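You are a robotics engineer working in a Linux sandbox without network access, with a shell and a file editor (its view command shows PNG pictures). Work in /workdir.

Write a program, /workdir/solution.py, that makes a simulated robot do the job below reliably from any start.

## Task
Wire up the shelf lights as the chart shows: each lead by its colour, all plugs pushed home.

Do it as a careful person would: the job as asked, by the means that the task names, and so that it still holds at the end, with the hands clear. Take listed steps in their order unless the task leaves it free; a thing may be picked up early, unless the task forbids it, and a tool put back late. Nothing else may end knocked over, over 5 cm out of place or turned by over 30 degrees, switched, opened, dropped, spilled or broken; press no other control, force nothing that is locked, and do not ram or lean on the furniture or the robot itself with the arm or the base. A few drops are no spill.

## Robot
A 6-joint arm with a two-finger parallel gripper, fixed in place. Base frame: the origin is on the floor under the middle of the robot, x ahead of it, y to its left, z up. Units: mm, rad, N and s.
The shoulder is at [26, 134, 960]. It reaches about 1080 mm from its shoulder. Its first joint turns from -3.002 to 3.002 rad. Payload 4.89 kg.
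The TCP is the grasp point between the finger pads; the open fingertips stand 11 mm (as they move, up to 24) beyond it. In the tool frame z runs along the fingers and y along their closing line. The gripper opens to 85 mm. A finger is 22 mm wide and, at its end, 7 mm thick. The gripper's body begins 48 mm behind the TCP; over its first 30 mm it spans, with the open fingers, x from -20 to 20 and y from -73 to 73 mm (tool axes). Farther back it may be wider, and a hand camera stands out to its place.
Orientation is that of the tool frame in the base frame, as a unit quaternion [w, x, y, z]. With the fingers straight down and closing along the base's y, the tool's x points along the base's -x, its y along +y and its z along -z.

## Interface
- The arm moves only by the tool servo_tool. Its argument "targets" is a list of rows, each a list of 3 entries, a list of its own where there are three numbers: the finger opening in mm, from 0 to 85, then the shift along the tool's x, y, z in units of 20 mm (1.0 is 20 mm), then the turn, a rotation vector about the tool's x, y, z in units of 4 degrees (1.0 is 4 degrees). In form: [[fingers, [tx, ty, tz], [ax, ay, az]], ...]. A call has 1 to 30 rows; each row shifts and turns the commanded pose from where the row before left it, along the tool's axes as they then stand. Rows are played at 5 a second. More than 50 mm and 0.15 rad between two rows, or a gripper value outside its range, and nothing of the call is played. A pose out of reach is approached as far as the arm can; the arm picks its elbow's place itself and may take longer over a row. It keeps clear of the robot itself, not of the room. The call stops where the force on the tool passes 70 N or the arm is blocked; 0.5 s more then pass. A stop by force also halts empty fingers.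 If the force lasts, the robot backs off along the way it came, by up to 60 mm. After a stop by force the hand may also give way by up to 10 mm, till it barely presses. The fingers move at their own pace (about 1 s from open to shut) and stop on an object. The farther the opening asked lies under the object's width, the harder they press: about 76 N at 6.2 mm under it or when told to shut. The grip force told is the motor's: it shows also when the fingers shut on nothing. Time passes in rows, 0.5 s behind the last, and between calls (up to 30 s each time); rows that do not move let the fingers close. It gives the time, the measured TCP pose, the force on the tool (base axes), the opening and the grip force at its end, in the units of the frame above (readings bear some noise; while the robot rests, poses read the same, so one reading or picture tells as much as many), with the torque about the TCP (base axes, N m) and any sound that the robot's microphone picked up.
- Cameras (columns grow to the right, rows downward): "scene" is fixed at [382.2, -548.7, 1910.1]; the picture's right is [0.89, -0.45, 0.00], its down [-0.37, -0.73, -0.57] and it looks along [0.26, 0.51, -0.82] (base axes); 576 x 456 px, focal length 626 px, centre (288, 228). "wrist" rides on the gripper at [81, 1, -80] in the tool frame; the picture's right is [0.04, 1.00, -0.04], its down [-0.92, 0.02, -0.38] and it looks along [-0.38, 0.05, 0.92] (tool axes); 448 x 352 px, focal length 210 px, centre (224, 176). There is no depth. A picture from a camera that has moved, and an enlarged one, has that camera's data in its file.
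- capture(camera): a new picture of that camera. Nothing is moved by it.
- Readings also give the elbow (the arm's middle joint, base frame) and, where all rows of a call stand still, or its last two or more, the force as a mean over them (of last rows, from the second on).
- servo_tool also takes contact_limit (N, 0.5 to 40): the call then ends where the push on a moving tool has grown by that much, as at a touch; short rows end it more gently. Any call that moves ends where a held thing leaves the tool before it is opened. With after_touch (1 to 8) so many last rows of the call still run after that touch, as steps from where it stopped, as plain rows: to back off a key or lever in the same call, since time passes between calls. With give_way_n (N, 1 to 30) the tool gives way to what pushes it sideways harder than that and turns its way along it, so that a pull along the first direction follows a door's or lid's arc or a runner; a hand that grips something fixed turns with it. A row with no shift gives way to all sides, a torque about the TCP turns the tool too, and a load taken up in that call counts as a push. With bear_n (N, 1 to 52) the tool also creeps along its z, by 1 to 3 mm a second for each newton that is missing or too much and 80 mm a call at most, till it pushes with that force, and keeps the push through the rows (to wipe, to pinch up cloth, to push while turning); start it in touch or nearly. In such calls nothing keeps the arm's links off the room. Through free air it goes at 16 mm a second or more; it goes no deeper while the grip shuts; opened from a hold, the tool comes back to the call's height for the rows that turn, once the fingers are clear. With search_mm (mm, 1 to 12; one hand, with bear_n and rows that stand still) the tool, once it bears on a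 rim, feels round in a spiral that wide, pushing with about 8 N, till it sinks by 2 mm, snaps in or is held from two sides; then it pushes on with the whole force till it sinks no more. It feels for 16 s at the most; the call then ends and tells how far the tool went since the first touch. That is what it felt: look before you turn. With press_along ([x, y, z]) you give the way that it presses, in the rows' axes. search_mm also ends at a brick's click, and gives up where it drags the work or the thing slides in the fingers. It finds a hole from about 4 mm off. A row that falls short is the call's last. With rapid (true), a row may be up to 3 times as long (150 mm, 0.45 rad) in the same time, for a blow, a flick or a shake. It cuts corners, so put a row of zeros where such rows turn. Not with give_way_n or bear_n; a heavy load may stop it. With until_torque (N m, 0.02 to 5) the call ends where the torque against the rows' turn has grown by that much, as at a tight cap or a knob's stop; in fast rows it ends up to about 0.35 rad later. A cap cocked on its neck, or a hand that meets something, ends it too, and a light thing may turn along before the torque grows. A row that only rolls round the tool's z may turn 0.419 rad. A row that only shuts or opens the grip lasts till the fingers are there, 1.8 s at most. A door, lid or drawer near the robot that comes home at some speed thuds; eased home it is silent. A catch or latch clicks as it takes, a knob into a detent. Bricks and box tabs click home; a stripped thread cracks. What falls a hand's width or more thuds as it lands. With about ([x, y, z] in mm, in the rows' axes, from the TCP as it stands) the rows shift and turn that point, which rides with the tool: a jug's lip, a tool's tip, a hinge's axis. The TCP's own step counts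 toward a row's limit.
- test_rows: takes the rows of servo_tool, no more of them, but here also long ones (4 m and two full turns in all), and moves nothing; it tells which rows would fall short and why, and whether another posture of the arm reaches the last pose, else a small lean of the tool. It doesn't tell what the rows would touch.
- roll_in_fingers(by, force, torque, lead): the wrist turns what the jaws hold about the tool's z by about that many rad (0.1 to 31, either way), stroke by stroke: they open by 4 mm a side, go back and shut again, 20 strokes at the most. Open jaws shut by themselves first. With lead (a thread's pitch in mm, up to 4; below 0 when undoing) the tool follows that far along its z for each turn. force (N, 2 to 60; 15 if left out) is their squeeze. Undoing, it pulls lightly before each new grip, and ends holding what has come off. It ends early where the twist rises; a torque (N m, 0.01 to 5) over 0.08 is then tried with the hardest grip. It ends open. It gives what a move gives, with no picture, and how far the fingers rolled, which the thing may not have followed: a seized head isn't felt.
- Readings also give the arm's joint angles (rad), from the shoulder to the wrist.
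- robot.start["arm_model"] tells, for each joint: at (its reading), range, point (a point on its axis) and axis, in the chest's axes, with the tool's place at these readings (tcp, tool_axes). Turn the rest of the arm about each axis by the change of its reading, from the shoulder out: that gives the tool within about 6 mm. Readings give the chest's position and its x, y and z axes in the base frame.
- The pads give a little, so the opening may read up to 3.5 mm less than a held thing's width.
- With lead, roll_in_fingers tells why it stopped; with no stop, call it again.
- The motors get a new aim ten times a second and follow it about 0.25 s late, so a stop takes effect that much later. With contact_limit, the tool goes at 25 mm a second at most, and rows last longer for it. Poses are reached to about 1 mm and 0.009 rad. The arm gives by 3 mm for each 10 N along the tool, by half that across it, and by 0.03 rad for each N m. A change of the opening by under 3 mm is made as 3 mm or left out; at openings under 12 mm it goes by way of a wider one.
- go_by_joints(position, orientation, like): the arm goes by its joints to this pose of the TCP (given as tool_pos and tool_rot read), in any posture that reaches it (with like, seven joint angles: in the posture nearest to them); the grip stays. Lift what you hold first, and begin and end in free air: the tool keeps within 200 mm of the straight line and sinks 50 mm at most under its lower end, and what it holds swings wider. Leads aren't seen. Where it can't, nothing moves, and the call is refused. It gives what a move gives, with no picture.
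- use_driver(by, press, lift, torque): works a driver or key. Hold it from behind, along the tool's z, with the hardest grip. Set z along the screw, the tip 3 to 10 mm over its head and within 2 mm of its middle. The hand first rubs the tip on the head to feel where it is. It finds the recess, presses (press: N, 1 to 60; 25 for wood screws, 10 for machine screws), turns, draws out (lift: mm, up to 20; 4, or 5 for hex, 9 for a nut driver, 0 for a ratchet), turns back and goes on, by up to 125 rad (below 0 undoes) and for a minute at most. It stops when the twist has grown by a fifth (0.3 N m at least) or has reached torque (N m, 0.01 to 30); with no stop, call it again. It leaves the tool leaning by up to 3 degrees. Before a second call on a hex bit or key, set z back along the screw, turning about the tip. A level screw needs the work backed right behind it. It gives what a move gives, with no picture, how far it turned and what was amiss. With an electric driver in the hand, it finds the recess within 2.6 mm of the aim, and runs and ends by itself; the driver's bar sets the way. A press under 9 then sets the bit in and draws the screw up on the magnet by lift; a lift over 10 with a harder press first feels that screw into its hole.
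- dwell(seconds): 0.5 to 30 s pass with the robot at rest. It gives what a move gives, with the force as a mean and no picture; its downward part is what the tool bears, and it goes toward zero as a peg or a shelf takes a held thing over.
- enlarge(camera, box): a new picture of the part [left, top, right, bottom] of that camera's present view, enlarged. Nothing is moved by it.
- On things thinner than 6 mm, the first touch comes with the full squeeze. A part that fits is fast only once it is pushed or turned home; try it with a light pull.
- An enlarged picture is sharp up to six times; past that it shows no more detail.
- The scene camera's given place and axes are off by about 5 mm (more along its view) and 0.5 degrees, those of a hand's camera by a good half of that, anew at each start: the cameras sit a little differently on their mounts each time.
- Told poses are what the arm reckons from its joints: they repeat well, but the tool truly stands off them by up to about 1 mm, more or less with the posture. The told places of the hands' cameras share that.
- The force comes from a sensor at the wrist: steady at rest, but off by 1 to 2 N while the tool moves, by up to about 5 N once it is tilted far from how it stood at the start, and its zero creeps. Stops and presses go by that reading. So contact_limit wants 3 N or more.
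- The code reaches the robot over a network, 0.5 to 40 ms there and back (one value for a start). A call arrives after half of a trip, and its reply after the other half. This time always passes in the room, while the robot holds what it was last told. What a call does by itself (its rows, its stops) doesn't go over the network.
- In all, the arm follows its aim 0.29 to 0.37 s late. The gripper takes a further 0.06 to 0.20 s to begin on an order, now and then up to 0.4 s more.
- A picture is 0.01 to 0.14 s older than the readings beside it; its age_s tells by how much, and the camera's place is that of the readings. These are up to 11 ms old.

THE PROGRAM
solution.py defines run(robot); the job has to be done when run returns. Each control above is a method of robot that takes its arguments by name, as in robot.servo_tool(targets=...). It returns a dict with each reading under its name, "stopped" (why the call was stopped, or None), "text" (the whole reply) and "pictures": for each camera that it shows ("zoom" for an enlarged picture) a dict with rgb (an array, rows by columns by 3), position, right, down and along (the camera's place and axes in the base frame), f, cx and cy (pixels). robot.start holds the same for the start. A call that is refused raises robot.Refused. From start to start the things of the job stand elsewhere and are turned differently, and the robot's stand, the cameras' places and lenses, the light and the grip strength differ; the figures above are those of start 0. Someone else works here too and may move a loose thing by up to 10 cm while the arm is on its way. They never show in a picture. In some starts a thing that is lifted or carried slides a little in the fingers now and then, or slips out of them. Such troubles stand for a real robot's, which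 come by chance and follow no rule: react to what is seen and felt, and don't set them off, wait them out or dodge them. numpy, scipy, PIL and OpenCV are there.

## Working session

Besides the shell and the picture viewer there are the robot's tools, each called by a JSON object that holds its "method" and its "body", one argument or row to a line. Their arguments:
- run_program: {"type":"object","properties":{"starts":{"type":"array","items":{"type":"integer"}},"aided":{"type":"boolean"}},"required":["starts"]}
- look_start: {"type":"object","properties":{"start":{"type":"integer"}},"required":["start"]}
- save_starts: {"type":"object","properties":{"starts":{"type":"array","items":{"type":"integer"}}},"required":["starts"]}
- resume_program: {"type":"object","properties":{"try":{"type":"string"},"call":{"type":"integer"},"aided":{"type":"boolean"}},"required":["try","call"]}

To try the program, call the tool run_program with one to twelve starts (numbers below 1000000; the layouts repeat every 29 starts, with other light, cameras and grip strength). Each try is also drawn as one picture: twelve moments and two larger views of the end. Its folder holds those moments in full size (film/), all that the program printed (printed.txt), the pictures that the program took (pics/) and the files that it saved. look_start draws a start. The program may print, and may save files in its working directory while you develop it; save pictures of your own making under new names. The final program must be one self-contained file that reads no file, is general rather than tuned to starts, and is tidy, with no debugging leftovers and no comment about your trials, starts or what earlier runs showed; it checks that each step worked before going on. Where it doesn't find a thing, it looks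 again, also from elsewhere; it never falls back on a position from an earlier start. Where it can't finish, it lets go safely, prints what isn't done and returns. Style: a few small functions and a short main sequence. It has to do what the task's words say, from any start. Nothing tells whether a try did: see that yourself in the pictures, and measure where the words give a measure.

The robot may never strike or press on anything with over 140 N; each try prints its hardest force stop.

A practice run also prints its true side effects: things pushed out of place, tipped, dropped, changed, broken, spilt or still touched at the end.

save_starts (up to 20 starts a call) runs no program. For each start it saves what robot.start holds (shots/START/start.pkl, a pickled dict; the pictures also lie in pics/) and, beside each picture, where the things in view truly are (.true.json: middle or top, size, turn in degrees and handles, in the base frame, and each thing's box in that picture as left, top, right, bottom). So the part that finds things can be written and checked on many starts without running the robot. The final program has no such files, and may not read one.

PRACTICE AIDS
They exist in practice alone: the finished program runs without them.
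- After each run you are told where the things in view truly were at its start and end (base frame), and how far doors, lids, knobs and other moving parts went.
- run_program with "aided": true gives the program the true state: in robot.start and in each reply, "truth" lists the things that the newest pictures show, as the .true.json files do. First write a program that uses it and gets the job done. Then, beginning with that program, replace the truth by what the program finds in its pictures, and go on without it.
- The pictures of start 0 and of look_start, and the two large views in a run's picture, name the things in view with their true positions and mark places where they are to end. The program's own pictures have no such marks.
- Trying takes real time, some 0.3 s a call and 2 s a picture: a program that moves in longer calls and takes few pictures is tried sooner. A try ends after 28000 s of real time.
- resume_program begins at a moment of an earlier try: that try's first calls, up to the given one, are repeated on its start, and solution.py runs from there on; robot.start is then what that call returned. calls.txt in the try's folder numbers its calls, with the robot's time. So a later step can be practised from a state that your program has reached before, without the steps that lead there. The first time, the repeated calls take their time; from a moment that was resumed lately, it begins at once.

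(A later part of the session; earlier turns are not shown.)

```bash
cd /workdir && cat src/e_act.py src/z_dev.py dbg.py
```

```text
def tip_height(arm):
    return arm.pos[2] + (FINGERTIPS @ arm.axes[2]).min()


def rise(arm, height, **options):
    """Draw the hand up along its fingers' plane till the fingertips are at this height."""
    upward = np.cross(heading(arm.angles[0]), arm.axes[:, 1])
    return arm.move(arm.pos + upward * max(0, height - tip_height(arm)) / upward[2], step=12, rest=0, **options)


def let_go(arm):
    arm.grip(OPENING)
    rise(arm, 90)


def feel_table(bench, seen):
    """Touch a bare place of the table and count heights from there."""
    arm = bench.arm
    room = free_room(bench, seen, None) - 0.05 * np.abs(seen.y - 300)
    place = seen.grid.reshape(-1, 3)[room.argmax()]
    arm.move(place + 45 * UP, (0, 0, 0))
    touched = not arm.move(place + 5 * UP, step=2.5, contact_limit=4)
    print('table', tip_height(arm).round(1), 'edge', bench.edge) #DEV
    if touched and abs(tip_height(arm)) < 3:
        bench.sockets -= tip_height(arm) * UP
        arm.origin += tip_height(arm) * UP
        arm.note(arm.reply)
    rise(arm, 90)


def recheck(bench, grip):
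    """Plan the grip anew from close by; None if the lead is no longer there."""
    pos = np.array([*grip.spot.pos[:2], CABLE / 2 if grip.behind else PLUG_RADIUS])
    seen = bench.close_up(pos, (grip.angles[0], 0))
    if grip.behind:
        spots = [fit_outline(seen, grip.colour, CABLE_OUTLINE, pos, grip.spot.yaw + np.linspace(-0.3, 0.3, 5), 4)]
    else:
        spots = [plug for plug in find_plugs(seen, grip.colour) if np.linalg.norm(plug.pos - pos) < 25]
    show('close', seen, spots) #DEV
    if not spots or spots[0].score < 0.5:
        return None
    return plan_grip(bench, seen, obstacle_heights(bench, seen, grip.colour), grip.colour, spots[0], grip.behind)


def holds(arm, grip):
    return 0.6 < arm.width < 8 if grip.behind else 10.5 < arm.width < 14.5


def take(arm, grip):
    """Feel down to the table and shut the fingers. Gives the gripped spot in the tool frame, or None."""
    upward = np.cross(heading(grip.angles[0]), tool_axes(grip.angles)[:, 1])
    arm.move(grip.pos + 70 * upward, grip.angles, rest=0)
    arm.move(grip.pos + 28 * upward, grip.angles, step=15)
    arm.move(grip.pos - 4 * upward, grip.angles, step=2.5, contact_limit=4)
    height = tip_height(arm)
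    print('   touch', height.round(1), 'off', (arm.pos - grip.pos).round(1), end=' ') #DEV
    if height > (2.5 if grip.behind else 9):
        return None
    arm.grip(0)
    print('width', arm.width) #DEV
    if not holds(arm, grip):
        return None
    grip.firm &= height < 2.2
    return (np.array([*grip.spot.pos[:2], min(height, 1.5) + arm.width / 2]) - arm.pos) @ arm.axes * [1, 0, 1]


def carry(arm, held, place, angles):
    """Bring the held spot to the place; False if the lead caught on something or slipped out."""
    pos = place - tool_axes(angles) @ held
    return arm.move(pos, angles, step=10, rest=0, contact_limit=6) or \
        (arm.width > 0.6 and not arm.reaches(pos, angles))


def put_down(arm):
    if arm.width > 0.6:
        arm.move(arm.pos - (tip_height(arm) - 2) * UP, step=5, contact_limit=4)
    let_go(arm)


def move_aside(bench, seen, grip, held):
    """Lay the lead where its plug can be taken firmly."""
    arm = bench.arm
    for place, yaw in clear_places(bench, seen, grip):
        angles = (grip.angles[0] + yaw - grip.spot.yaw, grip.angles[1], 0)
        place = np.array([*place[:2], 16 if grip.behind else 30])
        plug = Spot(np.array([*(place + grip.behind * heading(yaw))[:2], PLUG_RADIUS]), yaw)
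        if arm.reaches(place - tool_axes(angles) @ held, angles):
            again = plan_grip(bench, seen, np.zeros(seen.x.shape), grip.colour, plug)
            if again and again.firm:
                print('   aside', place, np.round(yaw, 2)) #DEV
                return rise(arm, place[2] - 4, contact_limit=6) and carry(arm, held, place, angles)
    return False


def push_home(arm, held, socket):
    """Push the held plug straight in; True once it has snapped in or stands at its full depth."""
    home = socket - [BODY_HALF, 0, 0] - arm.axes @ held
    snapped = False
    for limit in (24, 40):
        arm.move(home + [12, 0, 0], step=1.2, rest=0, contact_limit=limit)
        snapped |= "snap" in arm.reply["text"]
        short = home[0] - arm.pos[0]
        print('   push', limit, 'snap', snapped, 'off', (arm.pos - home).round(1), arm.force.round(1), arm.width) #DEV
        if snapped or not 0 < short < PIN_LENGTH - 2:
            break
    return snapped or abs(short) < 1.5


def plug_in(bench, seen, grip, held):
    """Carry the firmly held plug to its socket and push it home."""
    arm, index = bench.arm, bench.open_sockets(grip.colour)[0]
    socket, pitch = bench.sockets[index], grip.angles[1]
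    angles = socket_angles(bench, index, pitch)
    route = [(np.array([min(grip.spot.pos[0], -60), grip.spot.pos[1], CARRY_HEIGHT]), grip.angles)]
    if not bench.anchors(grip.colour):
        route += [(place, (yaw, pitch, 0)) for place, yaw in drag_route(bench, seen, grip)]
    route += [(np.array([-70, socket[1], CARRY_HEIGHT]), angles), (socket - [34, 0, 0], angles)]
    if not (rise(arm, CARRY_HEIGHT - 10, contact_limit=6)
            and all(carry(arm, held, *pose) and holds(arm, grip) for pose in route)):
        return False
    arm.move(socket - [32, 0, 0] - tool_axes(angles) @ held, angles, contact_limit=6)
    snap_hand(bench, held, 'before') #DEV
    if not push_home(arm, held, socket):
        snap_hand(bench, held, 'failed') #DEV
        arm.move(arm.pos - [25, 0, 0], step=3)
        carry(arm, held, socket - [85, 0, 0], (0, pitch, 0))
        return False
    let_go(arm)
    if confirm(bench, grip.colour, index):
        bench.done.add(index)
    return index in bench.done


def stands_out(bench, colour, index):
    """How far the plug in this socket is seen to stand out; None if there is none."""
    middle = bench.sockets[index] - [BODY_HALF, 0, 0]
    seen = bench.close_up(middle, (np.pi / 2,))
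    plug = fit_outline(seen, colour, SEATED_OUTLINE, middle - [3, 0, 0], [0], 4)
    show('seat', seen, [plug]) #DEV
    print('   seat', index, (plug.pos - middle).round(1), round(plug.yaw, 2), round(plug.score, 2)) #DEV
    return middle[0] - plug.pos[0] if plug.score > 0.55 and abs(plug.pos[1] - middle[1]) < 3 else None


def confirm(bench, colour, index):
    """See that the plug sits home, and push it again if it stands out."""
    arm, socket = bench.arm, bench.sockets[index]
    gap = stands_out(bench, colour, index)
    if gap is None or gap < 3:
        return gap is not None
    angles = next(filter(None, (socket_angles(bench, index, pitch) for pitch in PITCHES)))
    level = (0, angles[1], 0)
    held = (PLUG_RADIUS * UP - grip_position(Spot(PLUG_RADIUS * UP, 0), level)) @ tool_axes(level)
    pos = socket - [BODY_HALF + gap, 0, 0] - tool_axes(angles) @ held
    arm.move(pos - 50 * tool_axes(angles)[:, 2], angles)
    pushed = False
    if arm.move(pos, angles, step=5, contact_limit=5):
        arm.grip(0)
        pushed = arm.width > 10.5 and push_home(arm, held, socket)
    let_go(arm)
    return pushed


def handle(bench, seen, planned):
    """Take a lead and either plug it in or lay it where that can be done."""
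    arm = bench.arm
    grip = recheck(bench, planned)
    print('   recheck', grip and (grip.spot.pos.round(1), np.round(grip.angles, 2), round(grip.spot.score, 2), grip.firm)) #DEV
    held = take(arm, grip) if grip else None
    if held is not None: snap_hand(bench, held, 'taken') #DEV
    worked = held is not None and (plug_in if grip.firm else move_aside)(bench, seen, grip, held)
    if arm.opening < OPENING:
        put_down(arm)
    rise(arm, 90)
    if not worked:
        print('   FAILED') #DEV
        bench.failed.append(planned.spot.pos)


def wire_up(bench):
    feel_table(bench, bench.overview())
    misses = 0
    for _ in range(45):
        seen = bench.overview(misses)
        grip = choose_grip(bench, seen)
        show('over', seen, sum((find_plugs(seen, c) for c in LEADS), []), grip) #DEV
        print(_, 't', bench.arm.reply['time'], grip and (grip.colour, grip.spot.pos.round(), round(grip.spot.yaw, 2), grip.behind, grip.firm, round(grip.cost, 1))) #DEV
        misses = 0 if grip else misses + 1
        if grip:
            handle(bench, seen, grip)
        if len(bench.done) == len(bench.sockets):
            bench.done = {index for index, colour in sorted((i, c) for c in LEADS for i in LEADS[c])
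                          if confirm(bench, colour, index)}
        if len(bench.done) == len(bench.sockets) or misses > 3:
            break


def run(robot):
    arm = Arm(robot)
    camera = Camera(robot, arm)
    sockets = find_sockets(robot, camera)
    if sockets is not None:
        sockets = measure_sockets(camera, sockets)
    if sockets is None:
        print("Not done: the sockets were not found, so no lead is plugged in.")
        return
    arm.grip(OPENING)
    bench = Bench(arm, camera, sockets)
    wire_up(bench)
    show('over', bench.overview(), []) #DEV
    arm.move(np.array([-160.0, 330, 250]), (0, 0, 0))
    missing = [colour for colour in LEADS if bench.open_sockets(colour)]
    print("Not done: a plug is still out on these leads: " + ", ".join(missing) if missing else "All ten plugs are home.")


np.set_printoptions(precision=1, suppress=True, linewidth=200, legacy='1.25')
_n = [0]
def show(name, seen, spots, grip=None):
    _n[0] += 1
    cv2.imwrite('d%03d_%s.jpg' % (_n[0], name), draw_map(seen, spots, [grip.spot] if grip else []))
def snap_hand(bench, held, name):
    _n[0] += 1
    v = bench.camera.zoom(bench.camera.pixels(bench.arm.pos + bench.arm.axes @ held), 4)
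    cv2.imwrite('d%03d_%s.png' % (_n[0], name), v.rgb[..., ::-1])
    import pickle
    pickle.dump(dict(view=vars(v), pos=bench.arm.pos, axes=bench.arm.axes, held=held, angles=bench.arm.angles, width=bench.arm.width), open('d%03d_%s.pkl' % (_n[0], name), 'wb'))
_run = run
_print = print
def run(robot):
    global print
    log = open('log.txt', 'w', buffering=1)
    lines = []
    def print(*a, **k):
        _print(*a, **k, file=log); lines.append(' '.join(map(str, a)))
    class W:
        start = robot.start; Refused = robot.Refused; n = 0
        def __getattr__(s, name):
            def f(**k):
                r = getattr(robot, name)(**k); W.n += 1
                ex = [l for l in r['text'].split('\n') if l.startswith('heard') or 'short' in l]
                if name == 'servo_tool' and (r['stopped'] and (k.get('contact_limit') in (None, 5, 6) or 'as much as was asked' not in r['stopped']) or (ex and ex != ['heard: snap'])):
                    print('   [call %d t %.0f %s %s F %s w %s]' % (W.n, r['time'], (r['stopped'] or '')[:110], ex, r['wrist_force'], r['grip_width']))
                return r
            return f
    _run(W())
    _print(lines[-1], 'failed steps', sum('FAILED' in l for l in lines), 'aside', sum('aside' in l for l in lines))
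import cv2,numpy as np
COL={'black':(200,200,200),'red':(0,0,255),'yellow':(0,220,255),'green':(0,200,0),'blue':(255,100,0)}
def draw_map(m,spots=(),traces=()):
    a=m.rgb[...,::-1].copy();b=np.clip(sum(m.layers[c][...,None]*np.array(COL[c]) for c in COL),0,255).astype(np.uint8)
    a=a[::-1,::-1].copy();b=b[::-1,::-1].copy()
    px=lambda p:(int(round((m.y.max()-p[1])/m.cell)),int(round((m.x.max()-p[0])/m.cell)))
    for s in spots:
        d=np.array([np.cos(s.yaw),np.sin(s.yaw),0]);n=np.array([-d[1],d[0],0])
        cv2.polylines(a,[np.array([px(s.pos+d*u+n*v) for u,v in((13,6.25),(23,0),(13,-6.25),(-13,-6.25),(-13,6.25))])],True,(255,255,255))
        cv2.putText(b,'%.2f'%s.score,px(s.pos+[-20,10,0]),0,0.45,(255,255,255))
    for s in traces: cv2.circle(a,px(s.pos),1,(255,255,255),-1)
    return np.vstack([a,b])
```

```bash
cd /workdir && ls runs/009_start0 | head -100; cat mont.py
```

```text
calls.txt
d001_over.jpg
d002_close.jpg
d003_taken.pkl
d003_taken.png
d004_before.pkl
d004_before.png
d005_seat.jpg
d006_over.jpg
d007_close.jpg
d008_taken.pkl
d008_taken.png
d009_before.pkl
d009_before.png
d010_seat.jpg
d011_over.jpg
d012_close.jpg
d013_taken.pkl
d013_taken.png
d014_over.jpg
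d015_close.jpg
d016_taken.pkl
d016_taken.png
d017_before.pkl
d017_before.png
d018_seat.jpg
d019_over.jpg
d020_close.jpg
d021_taken.pkl
d021_taken.png
d022_before.pkl
d022_before.png
d023_seat.jpg
d024_over.jpg
d025_close.jpg
d026_taken.pkl
d026_taken.png
d027_over.jpg
d028_close.jpg
d029_taken.pkl
d029_taken.png
d030_before.pkl
d030_before.png
d031_seat.jpg
d032_over.jpg
d033_close.jpg
d034_taken.pkl
d034_taken.png
d035_over.jpg
d036_close.jpg
d037_taken.pkl
d037_taken.png
d038_before.pkl
d038_before.png
d039_seat.jpg
d040_over.jpg
d041_close.jpg
d042_over.jpg
d043_close.jpg
d044_taken.pkl
d044_taken.png
d045_over.jpg
d046_close.jpg
d047_taken.pkl
d047_taken.png
d048_before.pkl
d048_before.png
d049_seat.jpg
d050_over.jpg
d051_close.jpg
d052_taken.pkl
d052_taken.png
d053_over.jpg
d054_close.jpg
d055_taken.pkl
d055_taken.png
d056_before.pkl
d056_before.png
d057_seat.jpg
d058_over.jpg
d059_close.jpg
d060_over.jpg
d061_close.jpg
d062_taken.pkl
d062_taken.png
d063_over.jpg
d064_close.jpg
d065_taken.pkl
d065_taken.png
d066_before.pkl
d066_before.png
d067_seat.jpg
d068_over.jpg
d069_close.jpg
d070_taken.pkl
d070_taken.png
d071_before.pkl
d071_before.png
d072_seat.jpg
d073_seat.jpg
import sys, cv2, numpy as np
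def mont(files, out, cols, scale=1.0):
    ims=[cv2.imread(f) if isinstance(f,str) else f for f in files]
    ims=[cv2.resize(i,None,fx=scale,fy=scale,interpolation=cv2.INTER_CUBIC if scale>1 else cv2.INTER_AREA) for i in ims]
    h=max(i.shape[0] for i in ims); w=max(i.shape[1] for i in ims)
    rows=(len(ims)+cols-1)//cols
    M=np.zeros((rows*h,cols*w,3),np.uint8)
    for k,i in enumerate(ims):
        M[(k//cols)*h:(k//cols)*h+i.shape[0],(k%cols)*w:(k%cols)*w+i.shape[1]]=i
    cv2.imwrite(out,M)
if __name__=='__main__':
    mont(sys.argv[4:],sys.argv[1],int(sys.argv[2]),float(sys.argv[3]))
```

```bash
cd /workdir && ls runs/009_start0 | tail -22; R=runs/009_start0; python3 mont.py v/a.png 2 0.75 $R/d001_over.jpg $R/d040_over.jpg $R/d058_over.jpg $R/d083_over.jpg; python3 mont.py v/b.png 5 0.7 $R/d00[348]_*.png $R/d009*.png $R/d013*.png $R/d016*.png $R/d017*.png $R/d026*.png $R/d030*.png $R/d066*.png
```

```text
d070_taken.pkl
d070_taken.png
d071_before.pkl
d071_before.png
d072_seat.jpg
d073_seat.jpg
d074_seat.jpg
d075_seat.jpg
d076_seat.jpg
d077_seat.jpg
d078_seat.jpg
d079_seat.jpg
d080_seat.jpg
d081_seat.jpg
d082_seat.jpg
d083_over.jpg
film
film.png
log.txt
pics
printed.txt
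solution.py
```

View /workdir/v/a.png

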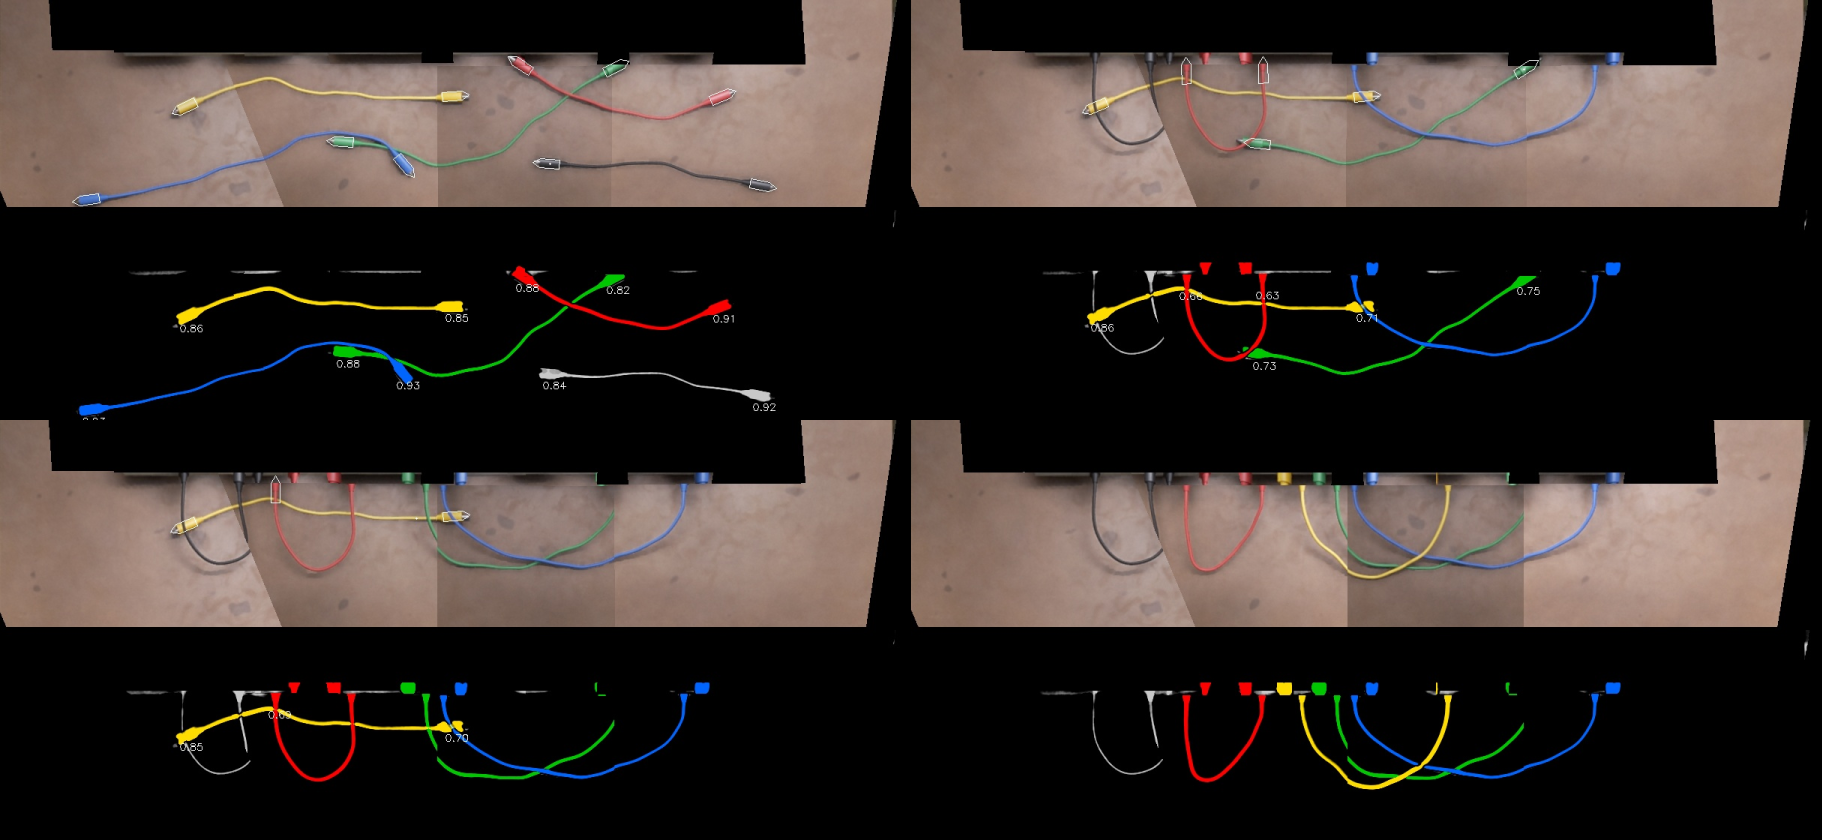

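View /workdir/v/b.png

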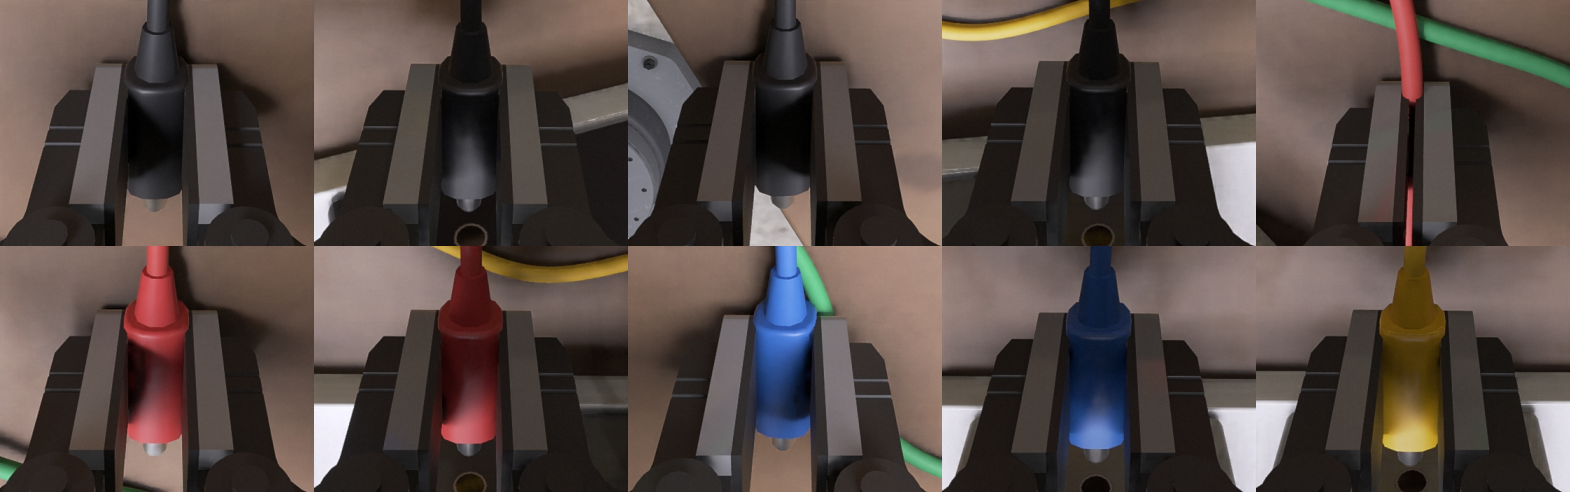

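{"method": "run_program", "body": {
  "starts": [1,2,3,4,5,7]
}}

```text
start 1: the program ran to its end; ended at 1699 s after 984 calls; force stops 0; side effects: none; picture: runs/010_start1/film.png
truly, at the start (base frame, mm): black lead middle [672.0, -82.0, 737.0]; black plug middle [657.0, 58.0, 740.0], turned 178.0 degrees; black plug middle [692.0, -220.0, 740.0], turned 25.0 degrees; red lead middle [742.0, -8.0, 741.0]; red plug middle [796.0, 114.0, 741.0], turned -135.0 degrees; red plug middle [779.0, -94.0, 741.0], turned -8.0 degrees; yellow lead middle [691.0, 428.0, 737.0]; yellow plug middle [724.0, 594.0, 740.0], turned -31.0 degrees; yellow plug middle [735.0, 258.0, 740.0], turned 17.0 degrees; green lead middle [763.0, 69.0, 737.0]; green plug middle [785.0, 269.0, 740.0], turned 4.0 degrees; green plug middle [741.0, -131.0, 740.0], turned 0.0 degrees; blue lead middle [747.0, 346.0, 737.0]; blue plug middle [777.0, 550.0, 740.0], turned -29.0 degrees; blue plug middle [704.0, 156.0, 740.0], turned -50.0 degrees
truly, at the end (base frame, mm): black lead middle [711.0, 535.0, 746.0]; black plug middle [845.0, 532.0, 770.0], turned 88.0 degrees; black plug middle [626.0, 532.0, 657.0], turned -73.0 degrees; red lead middle [761.0, 362.0, 759.0]; red plug middle [839.0, 401.0, 769.0], turned 76.0 degrees; red plug middle [831.0, 310.0, 769.0], turned -90.0 degrees; yellow lead middle [733.0, 170.0, 756.0]; yellow plug middle [826.0, 262.0, 769.0], turned -95.0 degrees; yellow plug middle [808.0, 65.0, 769.0], turned 72.0 degrees; green lead middle [728.0, 100.0, 752.0]; green plug middle [822.0, 220.0, 769.0], turned 64.0 degrees; green plug middle [799.0, -35.0, 769.0], turned -110.0 degrees; blue lead middle [722.0, 31.0, 753.0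]; blue plug middle [819.0, 177.0, 769.0], turned -73.0 degrees; blue plug middle [790.0, -134.0, 769.0], turned 132.0 degrees; wiring chart middle [1059.0, 118.0, 865.0], turned -88.0 degrees
Not done: a plug is still out on these leads: black failed steps 15 aside 13

start 2: the program ran to its end; ended at 963 s after 558 calls; force stops 0; side effects: none; picture: runs/010_start2/film.png
truly, at the start (base frame, mm): black lead middle [708.0, 91.0, 743.0]; black plug middle [707.0, 232.0, 746.0], turned -110.0 degrees; black plug middle [716.0, -50.0, 745.0], turned 8.0 degrees; red lead middle [655.0, 213.0, 742.0]; red plug middle [656.0, 353.0, 745.0], turned 179.0 degrees; red plug middle [670.0, 77.0, 745.0], turned -9.0 degrees; yellow lead middle [554.0, 576.0, 742.0]; yellow plug middle [558.0, 736.0, 745.0], turned -131.0 degrees; yellow plug middle [539.0, 403.0, 745.0], turned 26.0 degrees; green lead middle [636.0, 336.0, 742.0]; green plug middle [549.0, 517.0, 745.0], turned 41.0 degrees; green plug middle [723.0, 155.0, 745.0], turned 40.0 degrees; blue lead middle [526.0, 438.0, 742.0]; blue plug middle [486.0, 646.0, 745.0], turned -6.0 degrees; blue plug middle [584.0, 240.0, 745.0], turned -19.0 degrees
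truly, at the end (base frame, mm): black lead middle [545.0, 700.0, 761.0]; black plug middle [627.0, 661.0, 774.0], turned 102.0 degrees; black plug middle [607.0, 748.0, 774.0], turned -72.0 degrees; red lead middle [586.0, 537.0, 780.0]; red plug middle [637.0, 618.0, 774.0], turned 105.0 degrees; red plug middle [657.0, 528.0, 774.0], turned 108.0 degrees; yellow lead middle [608.0, 370.0, 759.0]; yellow plug middle [668.0, 482.0, 774.0], turned -144.0 degrees; yellow plug middle [712.0, 289.0, 774.0], turned 142.0 degrees; green lead middle [625.0, 300.0, 755.0]; green plug middle [678.0, 441.0, 774.0], turned -63.0 degrees; green plug middle [735.0, 191.0, 774.0], turned 120.0 degrees; blue lead middle [642.0, 229.0, 755.0]; blue plug middle [687.0, 400.0, 774.0], turned -75.0 degrees; blue plug middle [757.0, 94.0, 774.0], turned 136.0 degrees
All ten plugs are home. failed steps 2 aside 7

start 3: the program ran to its end; ended at 1821 s after 1097 calls; force stops 0; side effects: none; picture: runs/010_start3/film.png
truly, at the start (base frame, mm): black lead middle [517.0, 50.0, 745.0]; black plug middle [494.0, 186.0, 748.0], turned -180.0 degrees; black plug middle [561.0, -74.0, 748.0], turned 1.0 degrees; red lead middle [603.0, 41.0, 745.0]; red plug middle [649.0, 166.0, 748.0], turned -32.0 degrees; red plug middle [651.0, -67.0, 748.0], turned -125.0 degrees; yellow lead middle [524.0, 498.0, 745.0]; yellow plug middle [531.0, 675.0, 748.0], turned 169.0 degrees; yellow plug middle [571.0, 330.0, 748.0], turned 119.0 degrees; green lead middle [600.0, 264.0, 745.0]; green plug middle [583.0, 447.0, 749.0], turned -128.0 degrees; green plug middle [540.0, 96.0, 748.0], turned -35.0 degrees; blue lead middle [451.0, 441.0, 744.0]; blue plug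 middle [480.0, 638.0, 748.0], turned 1.0 degrees; blue plug middle [538.0, 273.0, 748.0], turned -141.0 degrees
truly, at the end (base frame, mm): black lead middle [538.0, 646.0, 769.0]; black plug middle [603.0, 709.0, 777.0], turned -62.0 degrees; black plug middle [614.0, 621.0, 778.0], turned 24.0 degrees; red lead middle [559.0, 505.0, 775.0]; red plug middle [620.0, 578.0, 777.0], turned -87.0 degrees; red plug middle [632.0, 486.0, 777.0], turned -71.0 degrees; yellow lead middle [571.0, 313.0, 762.0]; yellow plug middle [635.0, 437.0, 778.0], turned -97.0 degrees; yellow plug middle [663.0, 243.0, 777.0], turned 149.0 degrees; green lead middle [576.0, 157.0, 763.0]; green plug middle [596.0, 139.0, 749.0], turned -160.0 degrees; green plug middle [675.0, 143.0, 776.0], turned 100.0 degrees; blue lead middle [587.0, 187.0, 757.0]; blue plug middle [648.0, 355.0, 777.0], turned -69.0 degrees; blue plug middle [688.0, 45.0, 777.0], turned 129.0 degrees; wiring chart middle [906.0, 471.0, 867.0], turned -67.0 degrees
Not done: a plug is still out on these leads: green, yellow failed steps 30 aside 18

start 4: the program ran to its end; ended at 1189 s after 711 calls; force stops 0; side effects: none; picture: runs/010_start4/film.png
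truly, at the start (base frame, mm): black lead middle [522.0, 42.0, 747.0]; black plug middle [512.0, 177.0, 750.0], turned 4.0 degrees; black plug middle [483.0, -88.0, 750.0], turned 148.0 degrees; red lead middle [624.0, 202.0, 747.0]; red plug middle [644.0, 340.0, 750.0], turned 3.0 degrees; red plug middle [585.0, 70.0, 750.0], turned 173.0 degrees; yellow lead middle [629.0, 618.0, 748.0]; yellow plug middle [587.0, 794.0, 750.0], turned 19.0 degrees; yellow plug middle [658.0, 439.0, 750.0], turned -179.0 degrees; green lead middle [565.0, 337.0, 746.0]; green plug middle [551.0, 526.0, 750.0], turned -17.0 degrees; green plug middle [560.0, 152.0, 750.0], turned 154.0 degrees; blue lead middle [630.0, 467.0, 746.0]; blue plug middle [665.0, 684.0, 750.0], turned 172.0 degrees; blue plug middle [619.0, 248.0, 750.0], turned 2.0 degrees
truly, at the end (base frame, mm): black lead middle [592.0, 688.0, 767.0]; black plug middle [669.0, 736.0, 779.0], turned 88.0 degrees; black plug middle [666.0, 649.0, 779.0], turned 101.0 degrees; red lead middle [611.0, 590.0, 776.0]; red plug middle [662.0, 514.0, 779.0], turned 88.0 degrees; red plug middle [665.0, 603.0, 779.0], turned 70.0 degrees; yellow lead middle [574.0, 368.0, 768.0]; yellow plug middle [661.0, 465.0, 779.0], turned 88.0 degrees; yellow plug middle [655.0, 266.0, 779.0], turned 88.0 degrees; green lead middle [573.0, 300.0, 760.0]; green plug middle [659.0, 421.0, 779.0], turned -84.0 degrees; green plug middle [652.0, 166.0, 779.0], turned -125.0 degrees; blue lead middle [571.0, 227.0, 761.0]; blue plug middle [658.0, 377.0, 779.0], turned -87.0 degrees; blue plug middle [649.0, 66.0, 779.0], turned 114.0 degrees; wiring chart middle [896.0, 419.0, 886.0], turned -92.0 degrees
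All ten plugs are home. failed steps 4 aside 13

start 5: the program ran to its end; ended at 946 s after 575 calls; force stops 0; side effects: none; picture: runs/010_start5/film.png
truly, at the start (base frame, mm): black lead middle [560.0, -9.0, 741.0]; black plug middle [557.0, 131.0, 744.0], turned 175.0 degrees; black plug middle [559.0, -149.0, 744.0], turned 5.0 degrees; red lead middle [624.0, 129.0, 741.0]; red plug middle [681.0, 251.0, 744.0], turned -36.0 degrees; red plug middle [644.0, 2.0, 744.0], turned -150.0 degrees; yellow lead middle [612.0, 527.0, 740.0]; yellow plug middle [651.0, 675.0, 744.0], turned -62.0 degrees; yellow plug middle [665.0, 361.0, 744.0], turned -167.0 degrees; green lead middle [588.0, 246.0, 742.0]; green plug middle [618.0, 443.0, 744.0], turned -6.0 degrees; green plug middle [535.0, 56.0, 745.0], turned -100.0 degrees; blue lead middle [569.0, 470.0, 740.0]; blue plug middle [577.0, 690.0, 744.0], turned 0.0 degrees; blue plug middle [532.0, 256.0, 744.0], turned 168.0 degrees
truly, at the end (base frame, mm): black lead middle [632.0, 589.0, 762.0]; black plug middle [705.0, 639.0, 772.0], turned 88.0 degrees; black plug middle [708.0, 548.0, 772.0], turned -89.0 degrees; red lead middle [645.0, 435.0, 770.0]; red plug middle [710.0, 505.0, 772.0], turned -87.0 degrees; red plug middle [712.0, 410.0, 772.0], turned -91.0 degrees; yellow lead middle [635.0, 261.0, 756.0]; yellow plug middle [714.0, 365.0, 772.0], turned -89.0 degrees; yellow plug middle [721.0, 167.0, 772.0], turned -162.0 degrees; green lead middle [638.0, 195.0, 754.0]; green plug middle [716.0, 324.0, 772.0], turned -92.0 degrees; green plug middle [725.0, 67.0, 772.0], turned -132.0 degrees; blue lead middle [643.0, 125.0, 753.0]; blue plug middle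 [717.0, 283.0, 772.0], turned -88.0 degrees; blue plug middle [728.0, -32.0, 772.0], turned -102.0 degrees; wiring chart middle [979.0, 371.0, 860.0], turned -92.0 degrees
All ten plugs are home. failed steps 2 aside 7

start 7: the program ran to its end; ended at 1049 s after 598 calls; force stops 0; side effects: none; picture: runs/010_start7/film.png
truly, at the start (base frame, mm): black lead middle [750.0, -123.0, 735.0]; black plug middle [677.0, -22.0, 738.0], turned -125.0 degrees; black plug middle [736.0, -251.0, 738.0], turned -28.0 degrees; red lead middle [799.0, -138.0, 735.0]; red plug middle [770.0, -2.0, 738.0], turned 11.0 degrees; red plug middle [864.0, -256.0, 738.0], turned -140.0 degrees; yellow lead middle [793.0, 424.0, 735.0]; yellow plug middle [814.0, 592.0, 738.0], turned 5.0 degrees; yellow plug middle [832.0, 277.0, 739.0], turned -19.0 degrees; green lead middle [763.0, 284.0, 738.0]; green plug middle [735.0, 470.0, 739.0], turned -78.0 degrees; green plug middle [712.0, 95.0, 738.0], turned -13.0 degrees; blue lead middle [806.0, 318.0, 736.0]; blue plug middle [841.0, 529.0, 739.0], turned -98.0 degrees; blue plug middle [826.0, 102.0, 738.0], turned 0.0 degrees
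truly, at the end (base frame, mm): black lead middle [809.0, 490.0, 758.0]; black plug middle [889.0, 529.0, 767.0], turned 82.0 degrees; black plug middle [877.0, 440.0, 767.0], turned -94.0 degrees; red lead middle [793.0, 346.0, 760.0]; red plug middle [871.0, 398.0, 767.0], turned -96.0 degrees; red plug middle [858.0, 304.0, 766.0], turned 114.0 degrees; yellow lead middle [757.0, 168.0, 750.0]; yellow plug middle [852.0, 258.0, 767.0], turned -175.0 degrees; yellow plug middle [826.0, 62.0, 766.0], turned -114.0 degrees; green lead middle [747.0, 102.0, 751.0]; green plug middle [847.0, 217.0, 766.0], turned -65.0 degrees; green plug middle [812.0, -37.0, 766.0], turned -137.0 degrees; blue lead middle [742.0, 34.0, 747.0]; blue plug middle [841.0, 177.0, 766.0], turned -94.0 degrees; blue plug middle [799.0, -136.0, 766.0], turned 97.0 degrees; wiring chart middle [1111.0, 211.0, 859.0], turned -94.0 degrees
All ten plugs are home. failed steps 2 aside 8
```

```bash
cd /workdir; cut -c1-200 runs/010_start1/log.txt | grep -v '^   seat' | head -150
```

```text
BA [ 1.9  2.4 -2.   6.7  0.   2.1] [3 3 4 6 4 4 4 3 3 3] 0 0.07303939607742471 [3.3 2.6 0.8]
   [call 65 t 50  ['out of reach, approached as far as the arm can: row 3 (row 3: joint 3 at its end (1 is at the shoulder); short by 23.0 mm and 0.017 rad)'] F [-0.1, 0.1, 0.1] w 19.5]
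   [call 66 t 52  ['out of reach, approached as far as the arm can: row 4 (row 4: joint 3 at its end (1 is at the shoulder); short by 4.0 mm and 0.0 rad)'] F [-0.4, -0.5, 0.3] w 19.5]
   [call 67 t 54  ['out of reach, approached as far as the arm can: row 4 (row 4: joint 3 at its end (1 is at the shoulder); short by 4.0 mm and 0.0 rad)'] F [-0.2, -0.2, -0.2] w 19.5]
   [call 68 t 55  ['out of reach, approached as far as the arm can: row 4 (row 4: joint 3 at its end (1 is at the shoulder); short by 4.0 mm and 0.0 rad)'] F [-0.1, -0.3, 0.2] w 19.5]
   [call 69 t 56  ['out of reach, approached as far as the arm can: row 4 (row 4: joint 3 at its end (1 is at the shoulder); short by 4.0 mm and 0.0 rad)'] F [-0.1, -0.4, 0.2] w 19.5]
table 150.9 edge -210.0
0 t 66.7 ('black', array([-165.,  179.,    5.]), 1.78, 0.0, True, 0.0)
   recheck (array([-164.3,  179.5,    6.2]), array([1.8, 0. , 0. ]), 0.87, True)
   touch 0.6 off [ 0.1 -0.3  0.6] width 12.5
   tail aim [-210. -300.    5.] -inf end -26.0
   push 24 snap False off [-6.8 -0.4  0.6] [-4.2 -0.8  2.6] 12.5
   push 40 snap False off [-2.7 -0.   0.9] [-7.4 -2.6  3.3] 12.5
   FAILED
1 t 137.7 ('black', array([-126.,  661.,    5.]), 0.31, 54.0, False, 1.9)
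   recheck (array([-127.4,  662.4,    2.2]), array([0.3, 0. , 0. ]), 0.94, False)
   touch 0.4 off [-0.5 -0.1  0.4] width 1.3
   aside [-185.  620.   16.] 0.63
2 t 172.8 ('black', array([-162.,  636.,    5.]), 0.43, 0.0, True, 0.7)
   recheck (array([-162. ,  637. ,    6.2]), array([0.4, 0. , 0. ]), 0.86, True)
   touch 3.8 off [-0.1  0.3  3.9] width 13.5
   aside [-145.  640.   30.] 0.44
3 t 206.1 ('black', array([-155.,  635.,    5.]), 0.31, 0.0, True, 0.0)
   recheck (array([-155.5,  636. ,    6.2]), array([0.3, 0.4, 0. ]), 0.84, True)
   touch 0.2 off [-0.4 -0.6  0.2] width 13.5
   tail aim [-210. -300.    5.] -inf end -26.0
   push 24 snap False off [-6.9 -0.   0.7] [-4.1 -1.9  2.4] 13.5
   push 40 snap False off [-2.8  0.3  1.4] [-4.1 -2.8  2.4] 13.5
   FAILED
4 t 261.0 ('black', array([-127.,  672.,    5.]), 0.02, 42.0, False, 1.8)
   recheck (array([-133.4,  672.8,    2.2]), array([-0.,  0.,  0.]), 1.0, False)
   touch 0.1 off [0.2 0.3 0.2] width 0.8
   aside [-175.  670.   16.] 0.07
5 t 294.1 ('black', array([-188.,  667.,    5.]), 3.07, 42.0, False, 1.9)
   recheck (array([-187.3,  667.6,    2.2]), array([6.2, 0. , 0. ]), 0.97, False)
   touch 0.3 off [ 0.5 -0.1  0.4] width 1.3
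   aside [-95. 660.  16.] 3.06
6 t 329.0 ('black', array([-190.,  659.,    5.]), 9.43, 42.0, False, 1.9)
   recheck None
   FAILED
7 t 344.7 ('black', array([-142.,  658.,    5.]), 9.23, 90.0, False, 2.1)
   recheck (array([-140.9,  657.9,    2.2]), array([9.2, 0. , 0. ]), 1.0, False)
   touch 0.2 off [ 0.4 -0.4  0.3] width 1.6
   aside [-65. 610.  16.] 2.58
8 t 385.4 ('black', array([-157.,  610.,    5.]), 2.62, 78.0, False, 2.0)
   recheck None
   FAILED
9 t 406.2 ('black', array([-43., 591.,   5.]), 0.07, 0.0, True, 2.2)
   recheck (array([-41.3, 590.7,   6.2]), array([0.1, 0. , 0. ]), 0.89, True)
   touch 0.5 off [0.2 0.  0.6] width 12.5
   tail aim [-210. -300.    5.] -inf end -26.0
   push 24 snap False off [-4.3 -0.7  1.9] [-4.4 -1.1  2.3] 12.5
   push 40 snap False off [-1.5 -0.5  2.1] [-5.7 -1.9  3.1] 12.5
   push 24 snap False off [-8.3  0.3 -0.3] [-1.2 -0.1  3.2] 12.5
   FAILED
10 t 472.4 ('red', array([-30., 251.,   5.]), 1.25, 0.0, False, 4.4)
   recheck (array([-29.8, 249.3,   6.2]), array([ 1.2,  0.5, -0.1]), 0.98, True)
   touch 1.6 off [-0.8 -0.3  1.6] width 12.7
   tail aim [-153.  316.    5.] 38.0 end 590.0
   push 24 snap False off [-3.7  0.1  1.3] [-1.2 -0.3 -0.7] 12.5
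   push 40 snap True off [1.9 0.1 0.8] [-33.6  -7.7   5.2] 12.5
11 t 542.7 ('red', array([-87., 343.,   5.]), 5.44, 0.0, True, 0.7)
   recheck (array([-86.2, 342.9,   6.2]), array([5.4, 0. , 0. ]), 0.96, True)
   touch 4.0 off [0.  0.  4.1] width 12.7
   aside [-145.  340.   30.] 5.42
12 t 575.9 ('red', array([-145.,  347.,    5.]), 5.1, 0.0, True, 0.0)
   recheck (array([-144.8,  348.2,    6.2]), array([5.1, 0. , 0. ]), 0.99, True)
   touch 0.5 off [ 0.1 -0.1  0.5] width 12.5
   push 24 snap False off [-5.3 -0.2  0.4] [-1.5 -0.   2.1] 12.5
   push 40 snap True off [0.4 0.  0.8] [-5.8 -1.9  2.4] 12.5
13 t 629.3 ('blue', array([-132.,  284.,    5.]), 4.2, 0.0, True, 3.0)
   recheck (array([-131.2,  283.6,    6.2]), array([4.2, 0. , 0. ]), 0.99, True)
   touch 0.3 off [ 1.  -0.2  0.4] width 12.5
   tail aim [-153.  381.    5.] 37.0 end -53.0
   push 24 snap False off [-5.  -0.   0.5] [-1.2  0.5 -0.7] 12.5
   push 40 snap True off [ 0.4 -0.1  0.8] [7.3 1.1 0.7] 12.5
14 t 698.0 ('blue', array([-123.,  377.,    5.]), 1.25, 0.0, True, 0.7)
   recheck (array([-122.3,  378. ,    6.2]), array([1.2, 0. , 0. ]), 0.99, True)
   touch 4.1 off [-0.3 -0.1  4.2] width 13.5
   aside [-95. 380.  30.] 1.25
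15 t 731.1 ('blue', array([-95., 376.,   5.]), 1.37, 0.0, True, 0.1)
   recheck (array([-94.3, 376.8,   6.2]), array([1.4, 0. , 0. ]), 0.99, True)
   touch 0.4 off [-0.3 -0.5  0.4] width 12.5
   push 24 snap False off [-4.  -0.3  0.5] [-1.5 -0.   0.3] 12.5
   push 40 snap True off [1.  0.  0.8] [-34.9  -1.9   5.8] 12.5
16 t 783.1 ('green', array([-75.,  66.,   5.]), 4.82, 66.0, False, 4.9)
   recheck (array([-75. ,  71.4,   2.2]), array([4.8, 0. , 0. ]), 1.0, False)
   touch 0.4 off [0.3 0.1 0.4] width 2.9
   aside [-75. 160.  16.] -1.57
17 t 819.6 ('green', array([-72.,  88.,   5.]), 4.8, 0.0, True, 3.1)
   recheck (array([-71.8,  87.3,   6.2]), array([4.8, 0. , 0. ]), 0.99, True)
   touch 0.5 off [0.  0.  0.5] width 12.5
   tail aim [-73. 483.   5.] 38.0 end 89.0
   push 24 snap False off [-5.6 -0.2  0.6] [1.9 0.1 1.9] 12.5
   push 40 snap False off [-3.7 -0.4  1.2] [-4.1  0.7  4.5] 12.5
   FAILED
18 t 873.0 ('green', array([-116.,  113.,    5.]), 5.04, 60.0, False, 4.9)
   recheck None
   FAILED
19 t 890.2 ('green', array([-120.,  143.,    5.]), 4.74, 90.0, False, 5.1)
   recheck None
   FAILED
20 t 907.8 ('green', array([-81.,  66.,   5.]), 5.44, 0.0, False, 5.8)
   recheck (array([-80.2,  63.9,   6.2]), array([ 5.5,  0.1, -0.2]), 0.98, False)
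   touch -0.4 off [ 0.4 -0.5 -0.4] width 13.5
   aside [-65.  70.  30.] 5.47
21 t 942.1 ('green', array([-65.,  71.,   5.]), 5.5, 0.0, True, 4.2)
   recheck (array([-64.6,  69.9,   6.2]), array([5.5, 0. , 0. ]), 0.99, True)
   touch 0.6 off [0.  0.6 0.6] width 12.5
   tail aim [-73. 483.   5.] 38.0 end 89.0
   push 24 snap False off [-5.2 -0.5  0.8] [-1.  -0.1 -0.8] 12.5
   push 40 snap True off [ 0.8 -0.2  0.9] [ 8.4  0.4 -0.5] 12.5
22 t 992.9 ('green', array([-69., 389.,   5.]), 1.28, 42.0, False, 1.8)
   recheck (array([-67.1, 392.5,   2.2]), array([1.3, 0. , 0. ]), 1.0, False)
   touch 0.4 off [ 0.3 -0.7  0.4] width 2.3
   aside [-75. 350.  16.] 1.39
23 t 1026.9 ('green', array([-62., 400.,   5.]), 1.08, 0.0, True, 0.2)
   recheck (array([-61.3, 400.4,   6.2]), array([1.1, 0. , 0. ]), 0.99, True)
   touch 0.3 off [ 0.1 -0.5  0.4] width 12.5
   push 24 snap False off [-4.7 -0.2  0.6] [-0.2  0.2  2.2] 12.5
   push 40 snap False off [-2.6  0.1  1.1] [-4.5 -0.   2.7] 12.5
   FAILED
24 t 1079.8 ('green', array([-91., 370.,   5.]), 0.62, 0.0, True, 0.1)
   recheck (array([-90.7, 371.1,   6.2]), array([0.6, 0. , 0. ]), 0.98, True)
   touch 0.5 off [0.5 0.3 0.5] width 12.5
   push 24 snap False off [-4.8 -0.1  1.5] [-1.6 -0.   2.6] 12.5
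   push 40 snap False off [-3.3 -0.2  1.5] [-2.1  0.1  2.6] 12.5
   FAILED
25 t 1131.4 ('green', array([-105.,  396.,    5.]), 0.99, 0.0, True, 0.7)
   recheck (array([-104.6,  397. ,    6.2]), array([1., 0., 0.]), 0.99, True)
   touch 0.5 off [-0.   0.1  0.5] width 12.5
   push 24 snap False off [-5.8  0.   1.1] [-3.9 -0.7  3.7] 12.5
   push 40 snap False off [-2.1  0.2  1.6] [-5.1 -2.2  2.5] 12.5
   FAILED
26 t 1184.4 ('green', array([-152.,  328.,    5.]), 0.87, 78.0, False, 2.0)
   recheck None
   FAILED
27 t 1199.7 ('green', array([-169.,  304.,    5.]), 1.03, 108.0, False, 2.2)
   recheck (array([-167.7,  306.5,    2.2]), array([1., 0., 0.]), 1.0, False)
   touch 0.5 off [ 0.4 -0.   0.6] width 2.9
   aside [-185.  220.   16.] 1.37
28 t 1234.7 ('green', array([-188.,  272.,    5.]), 0.95, 60.0, False, 1.9)
   recheck (array([-188.5,  266.9,    2.2]), array([0.9, 0. , 0. ]), 1.0, False)
   touch 0.6 off [-0.2 -0.4  0.7] width 1.6
   aside [-125.  170.   16.] 2.15
29 t 1271.9 ('green', array([-150.,  264.,    5.]), 1.24, 0.0, True, 0.1)
   recheck (array([-148.6,  262.9,    6.2]), array([1.2, 0.1, 0. ]), 0.99, True)
   touch 0.6 off [ 0.4 -0.7  0.7] width 12.5
   push 24 snap False off [-4.3 -0.   0.9] [-1.8 -0.3  1.4] 12.5
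```

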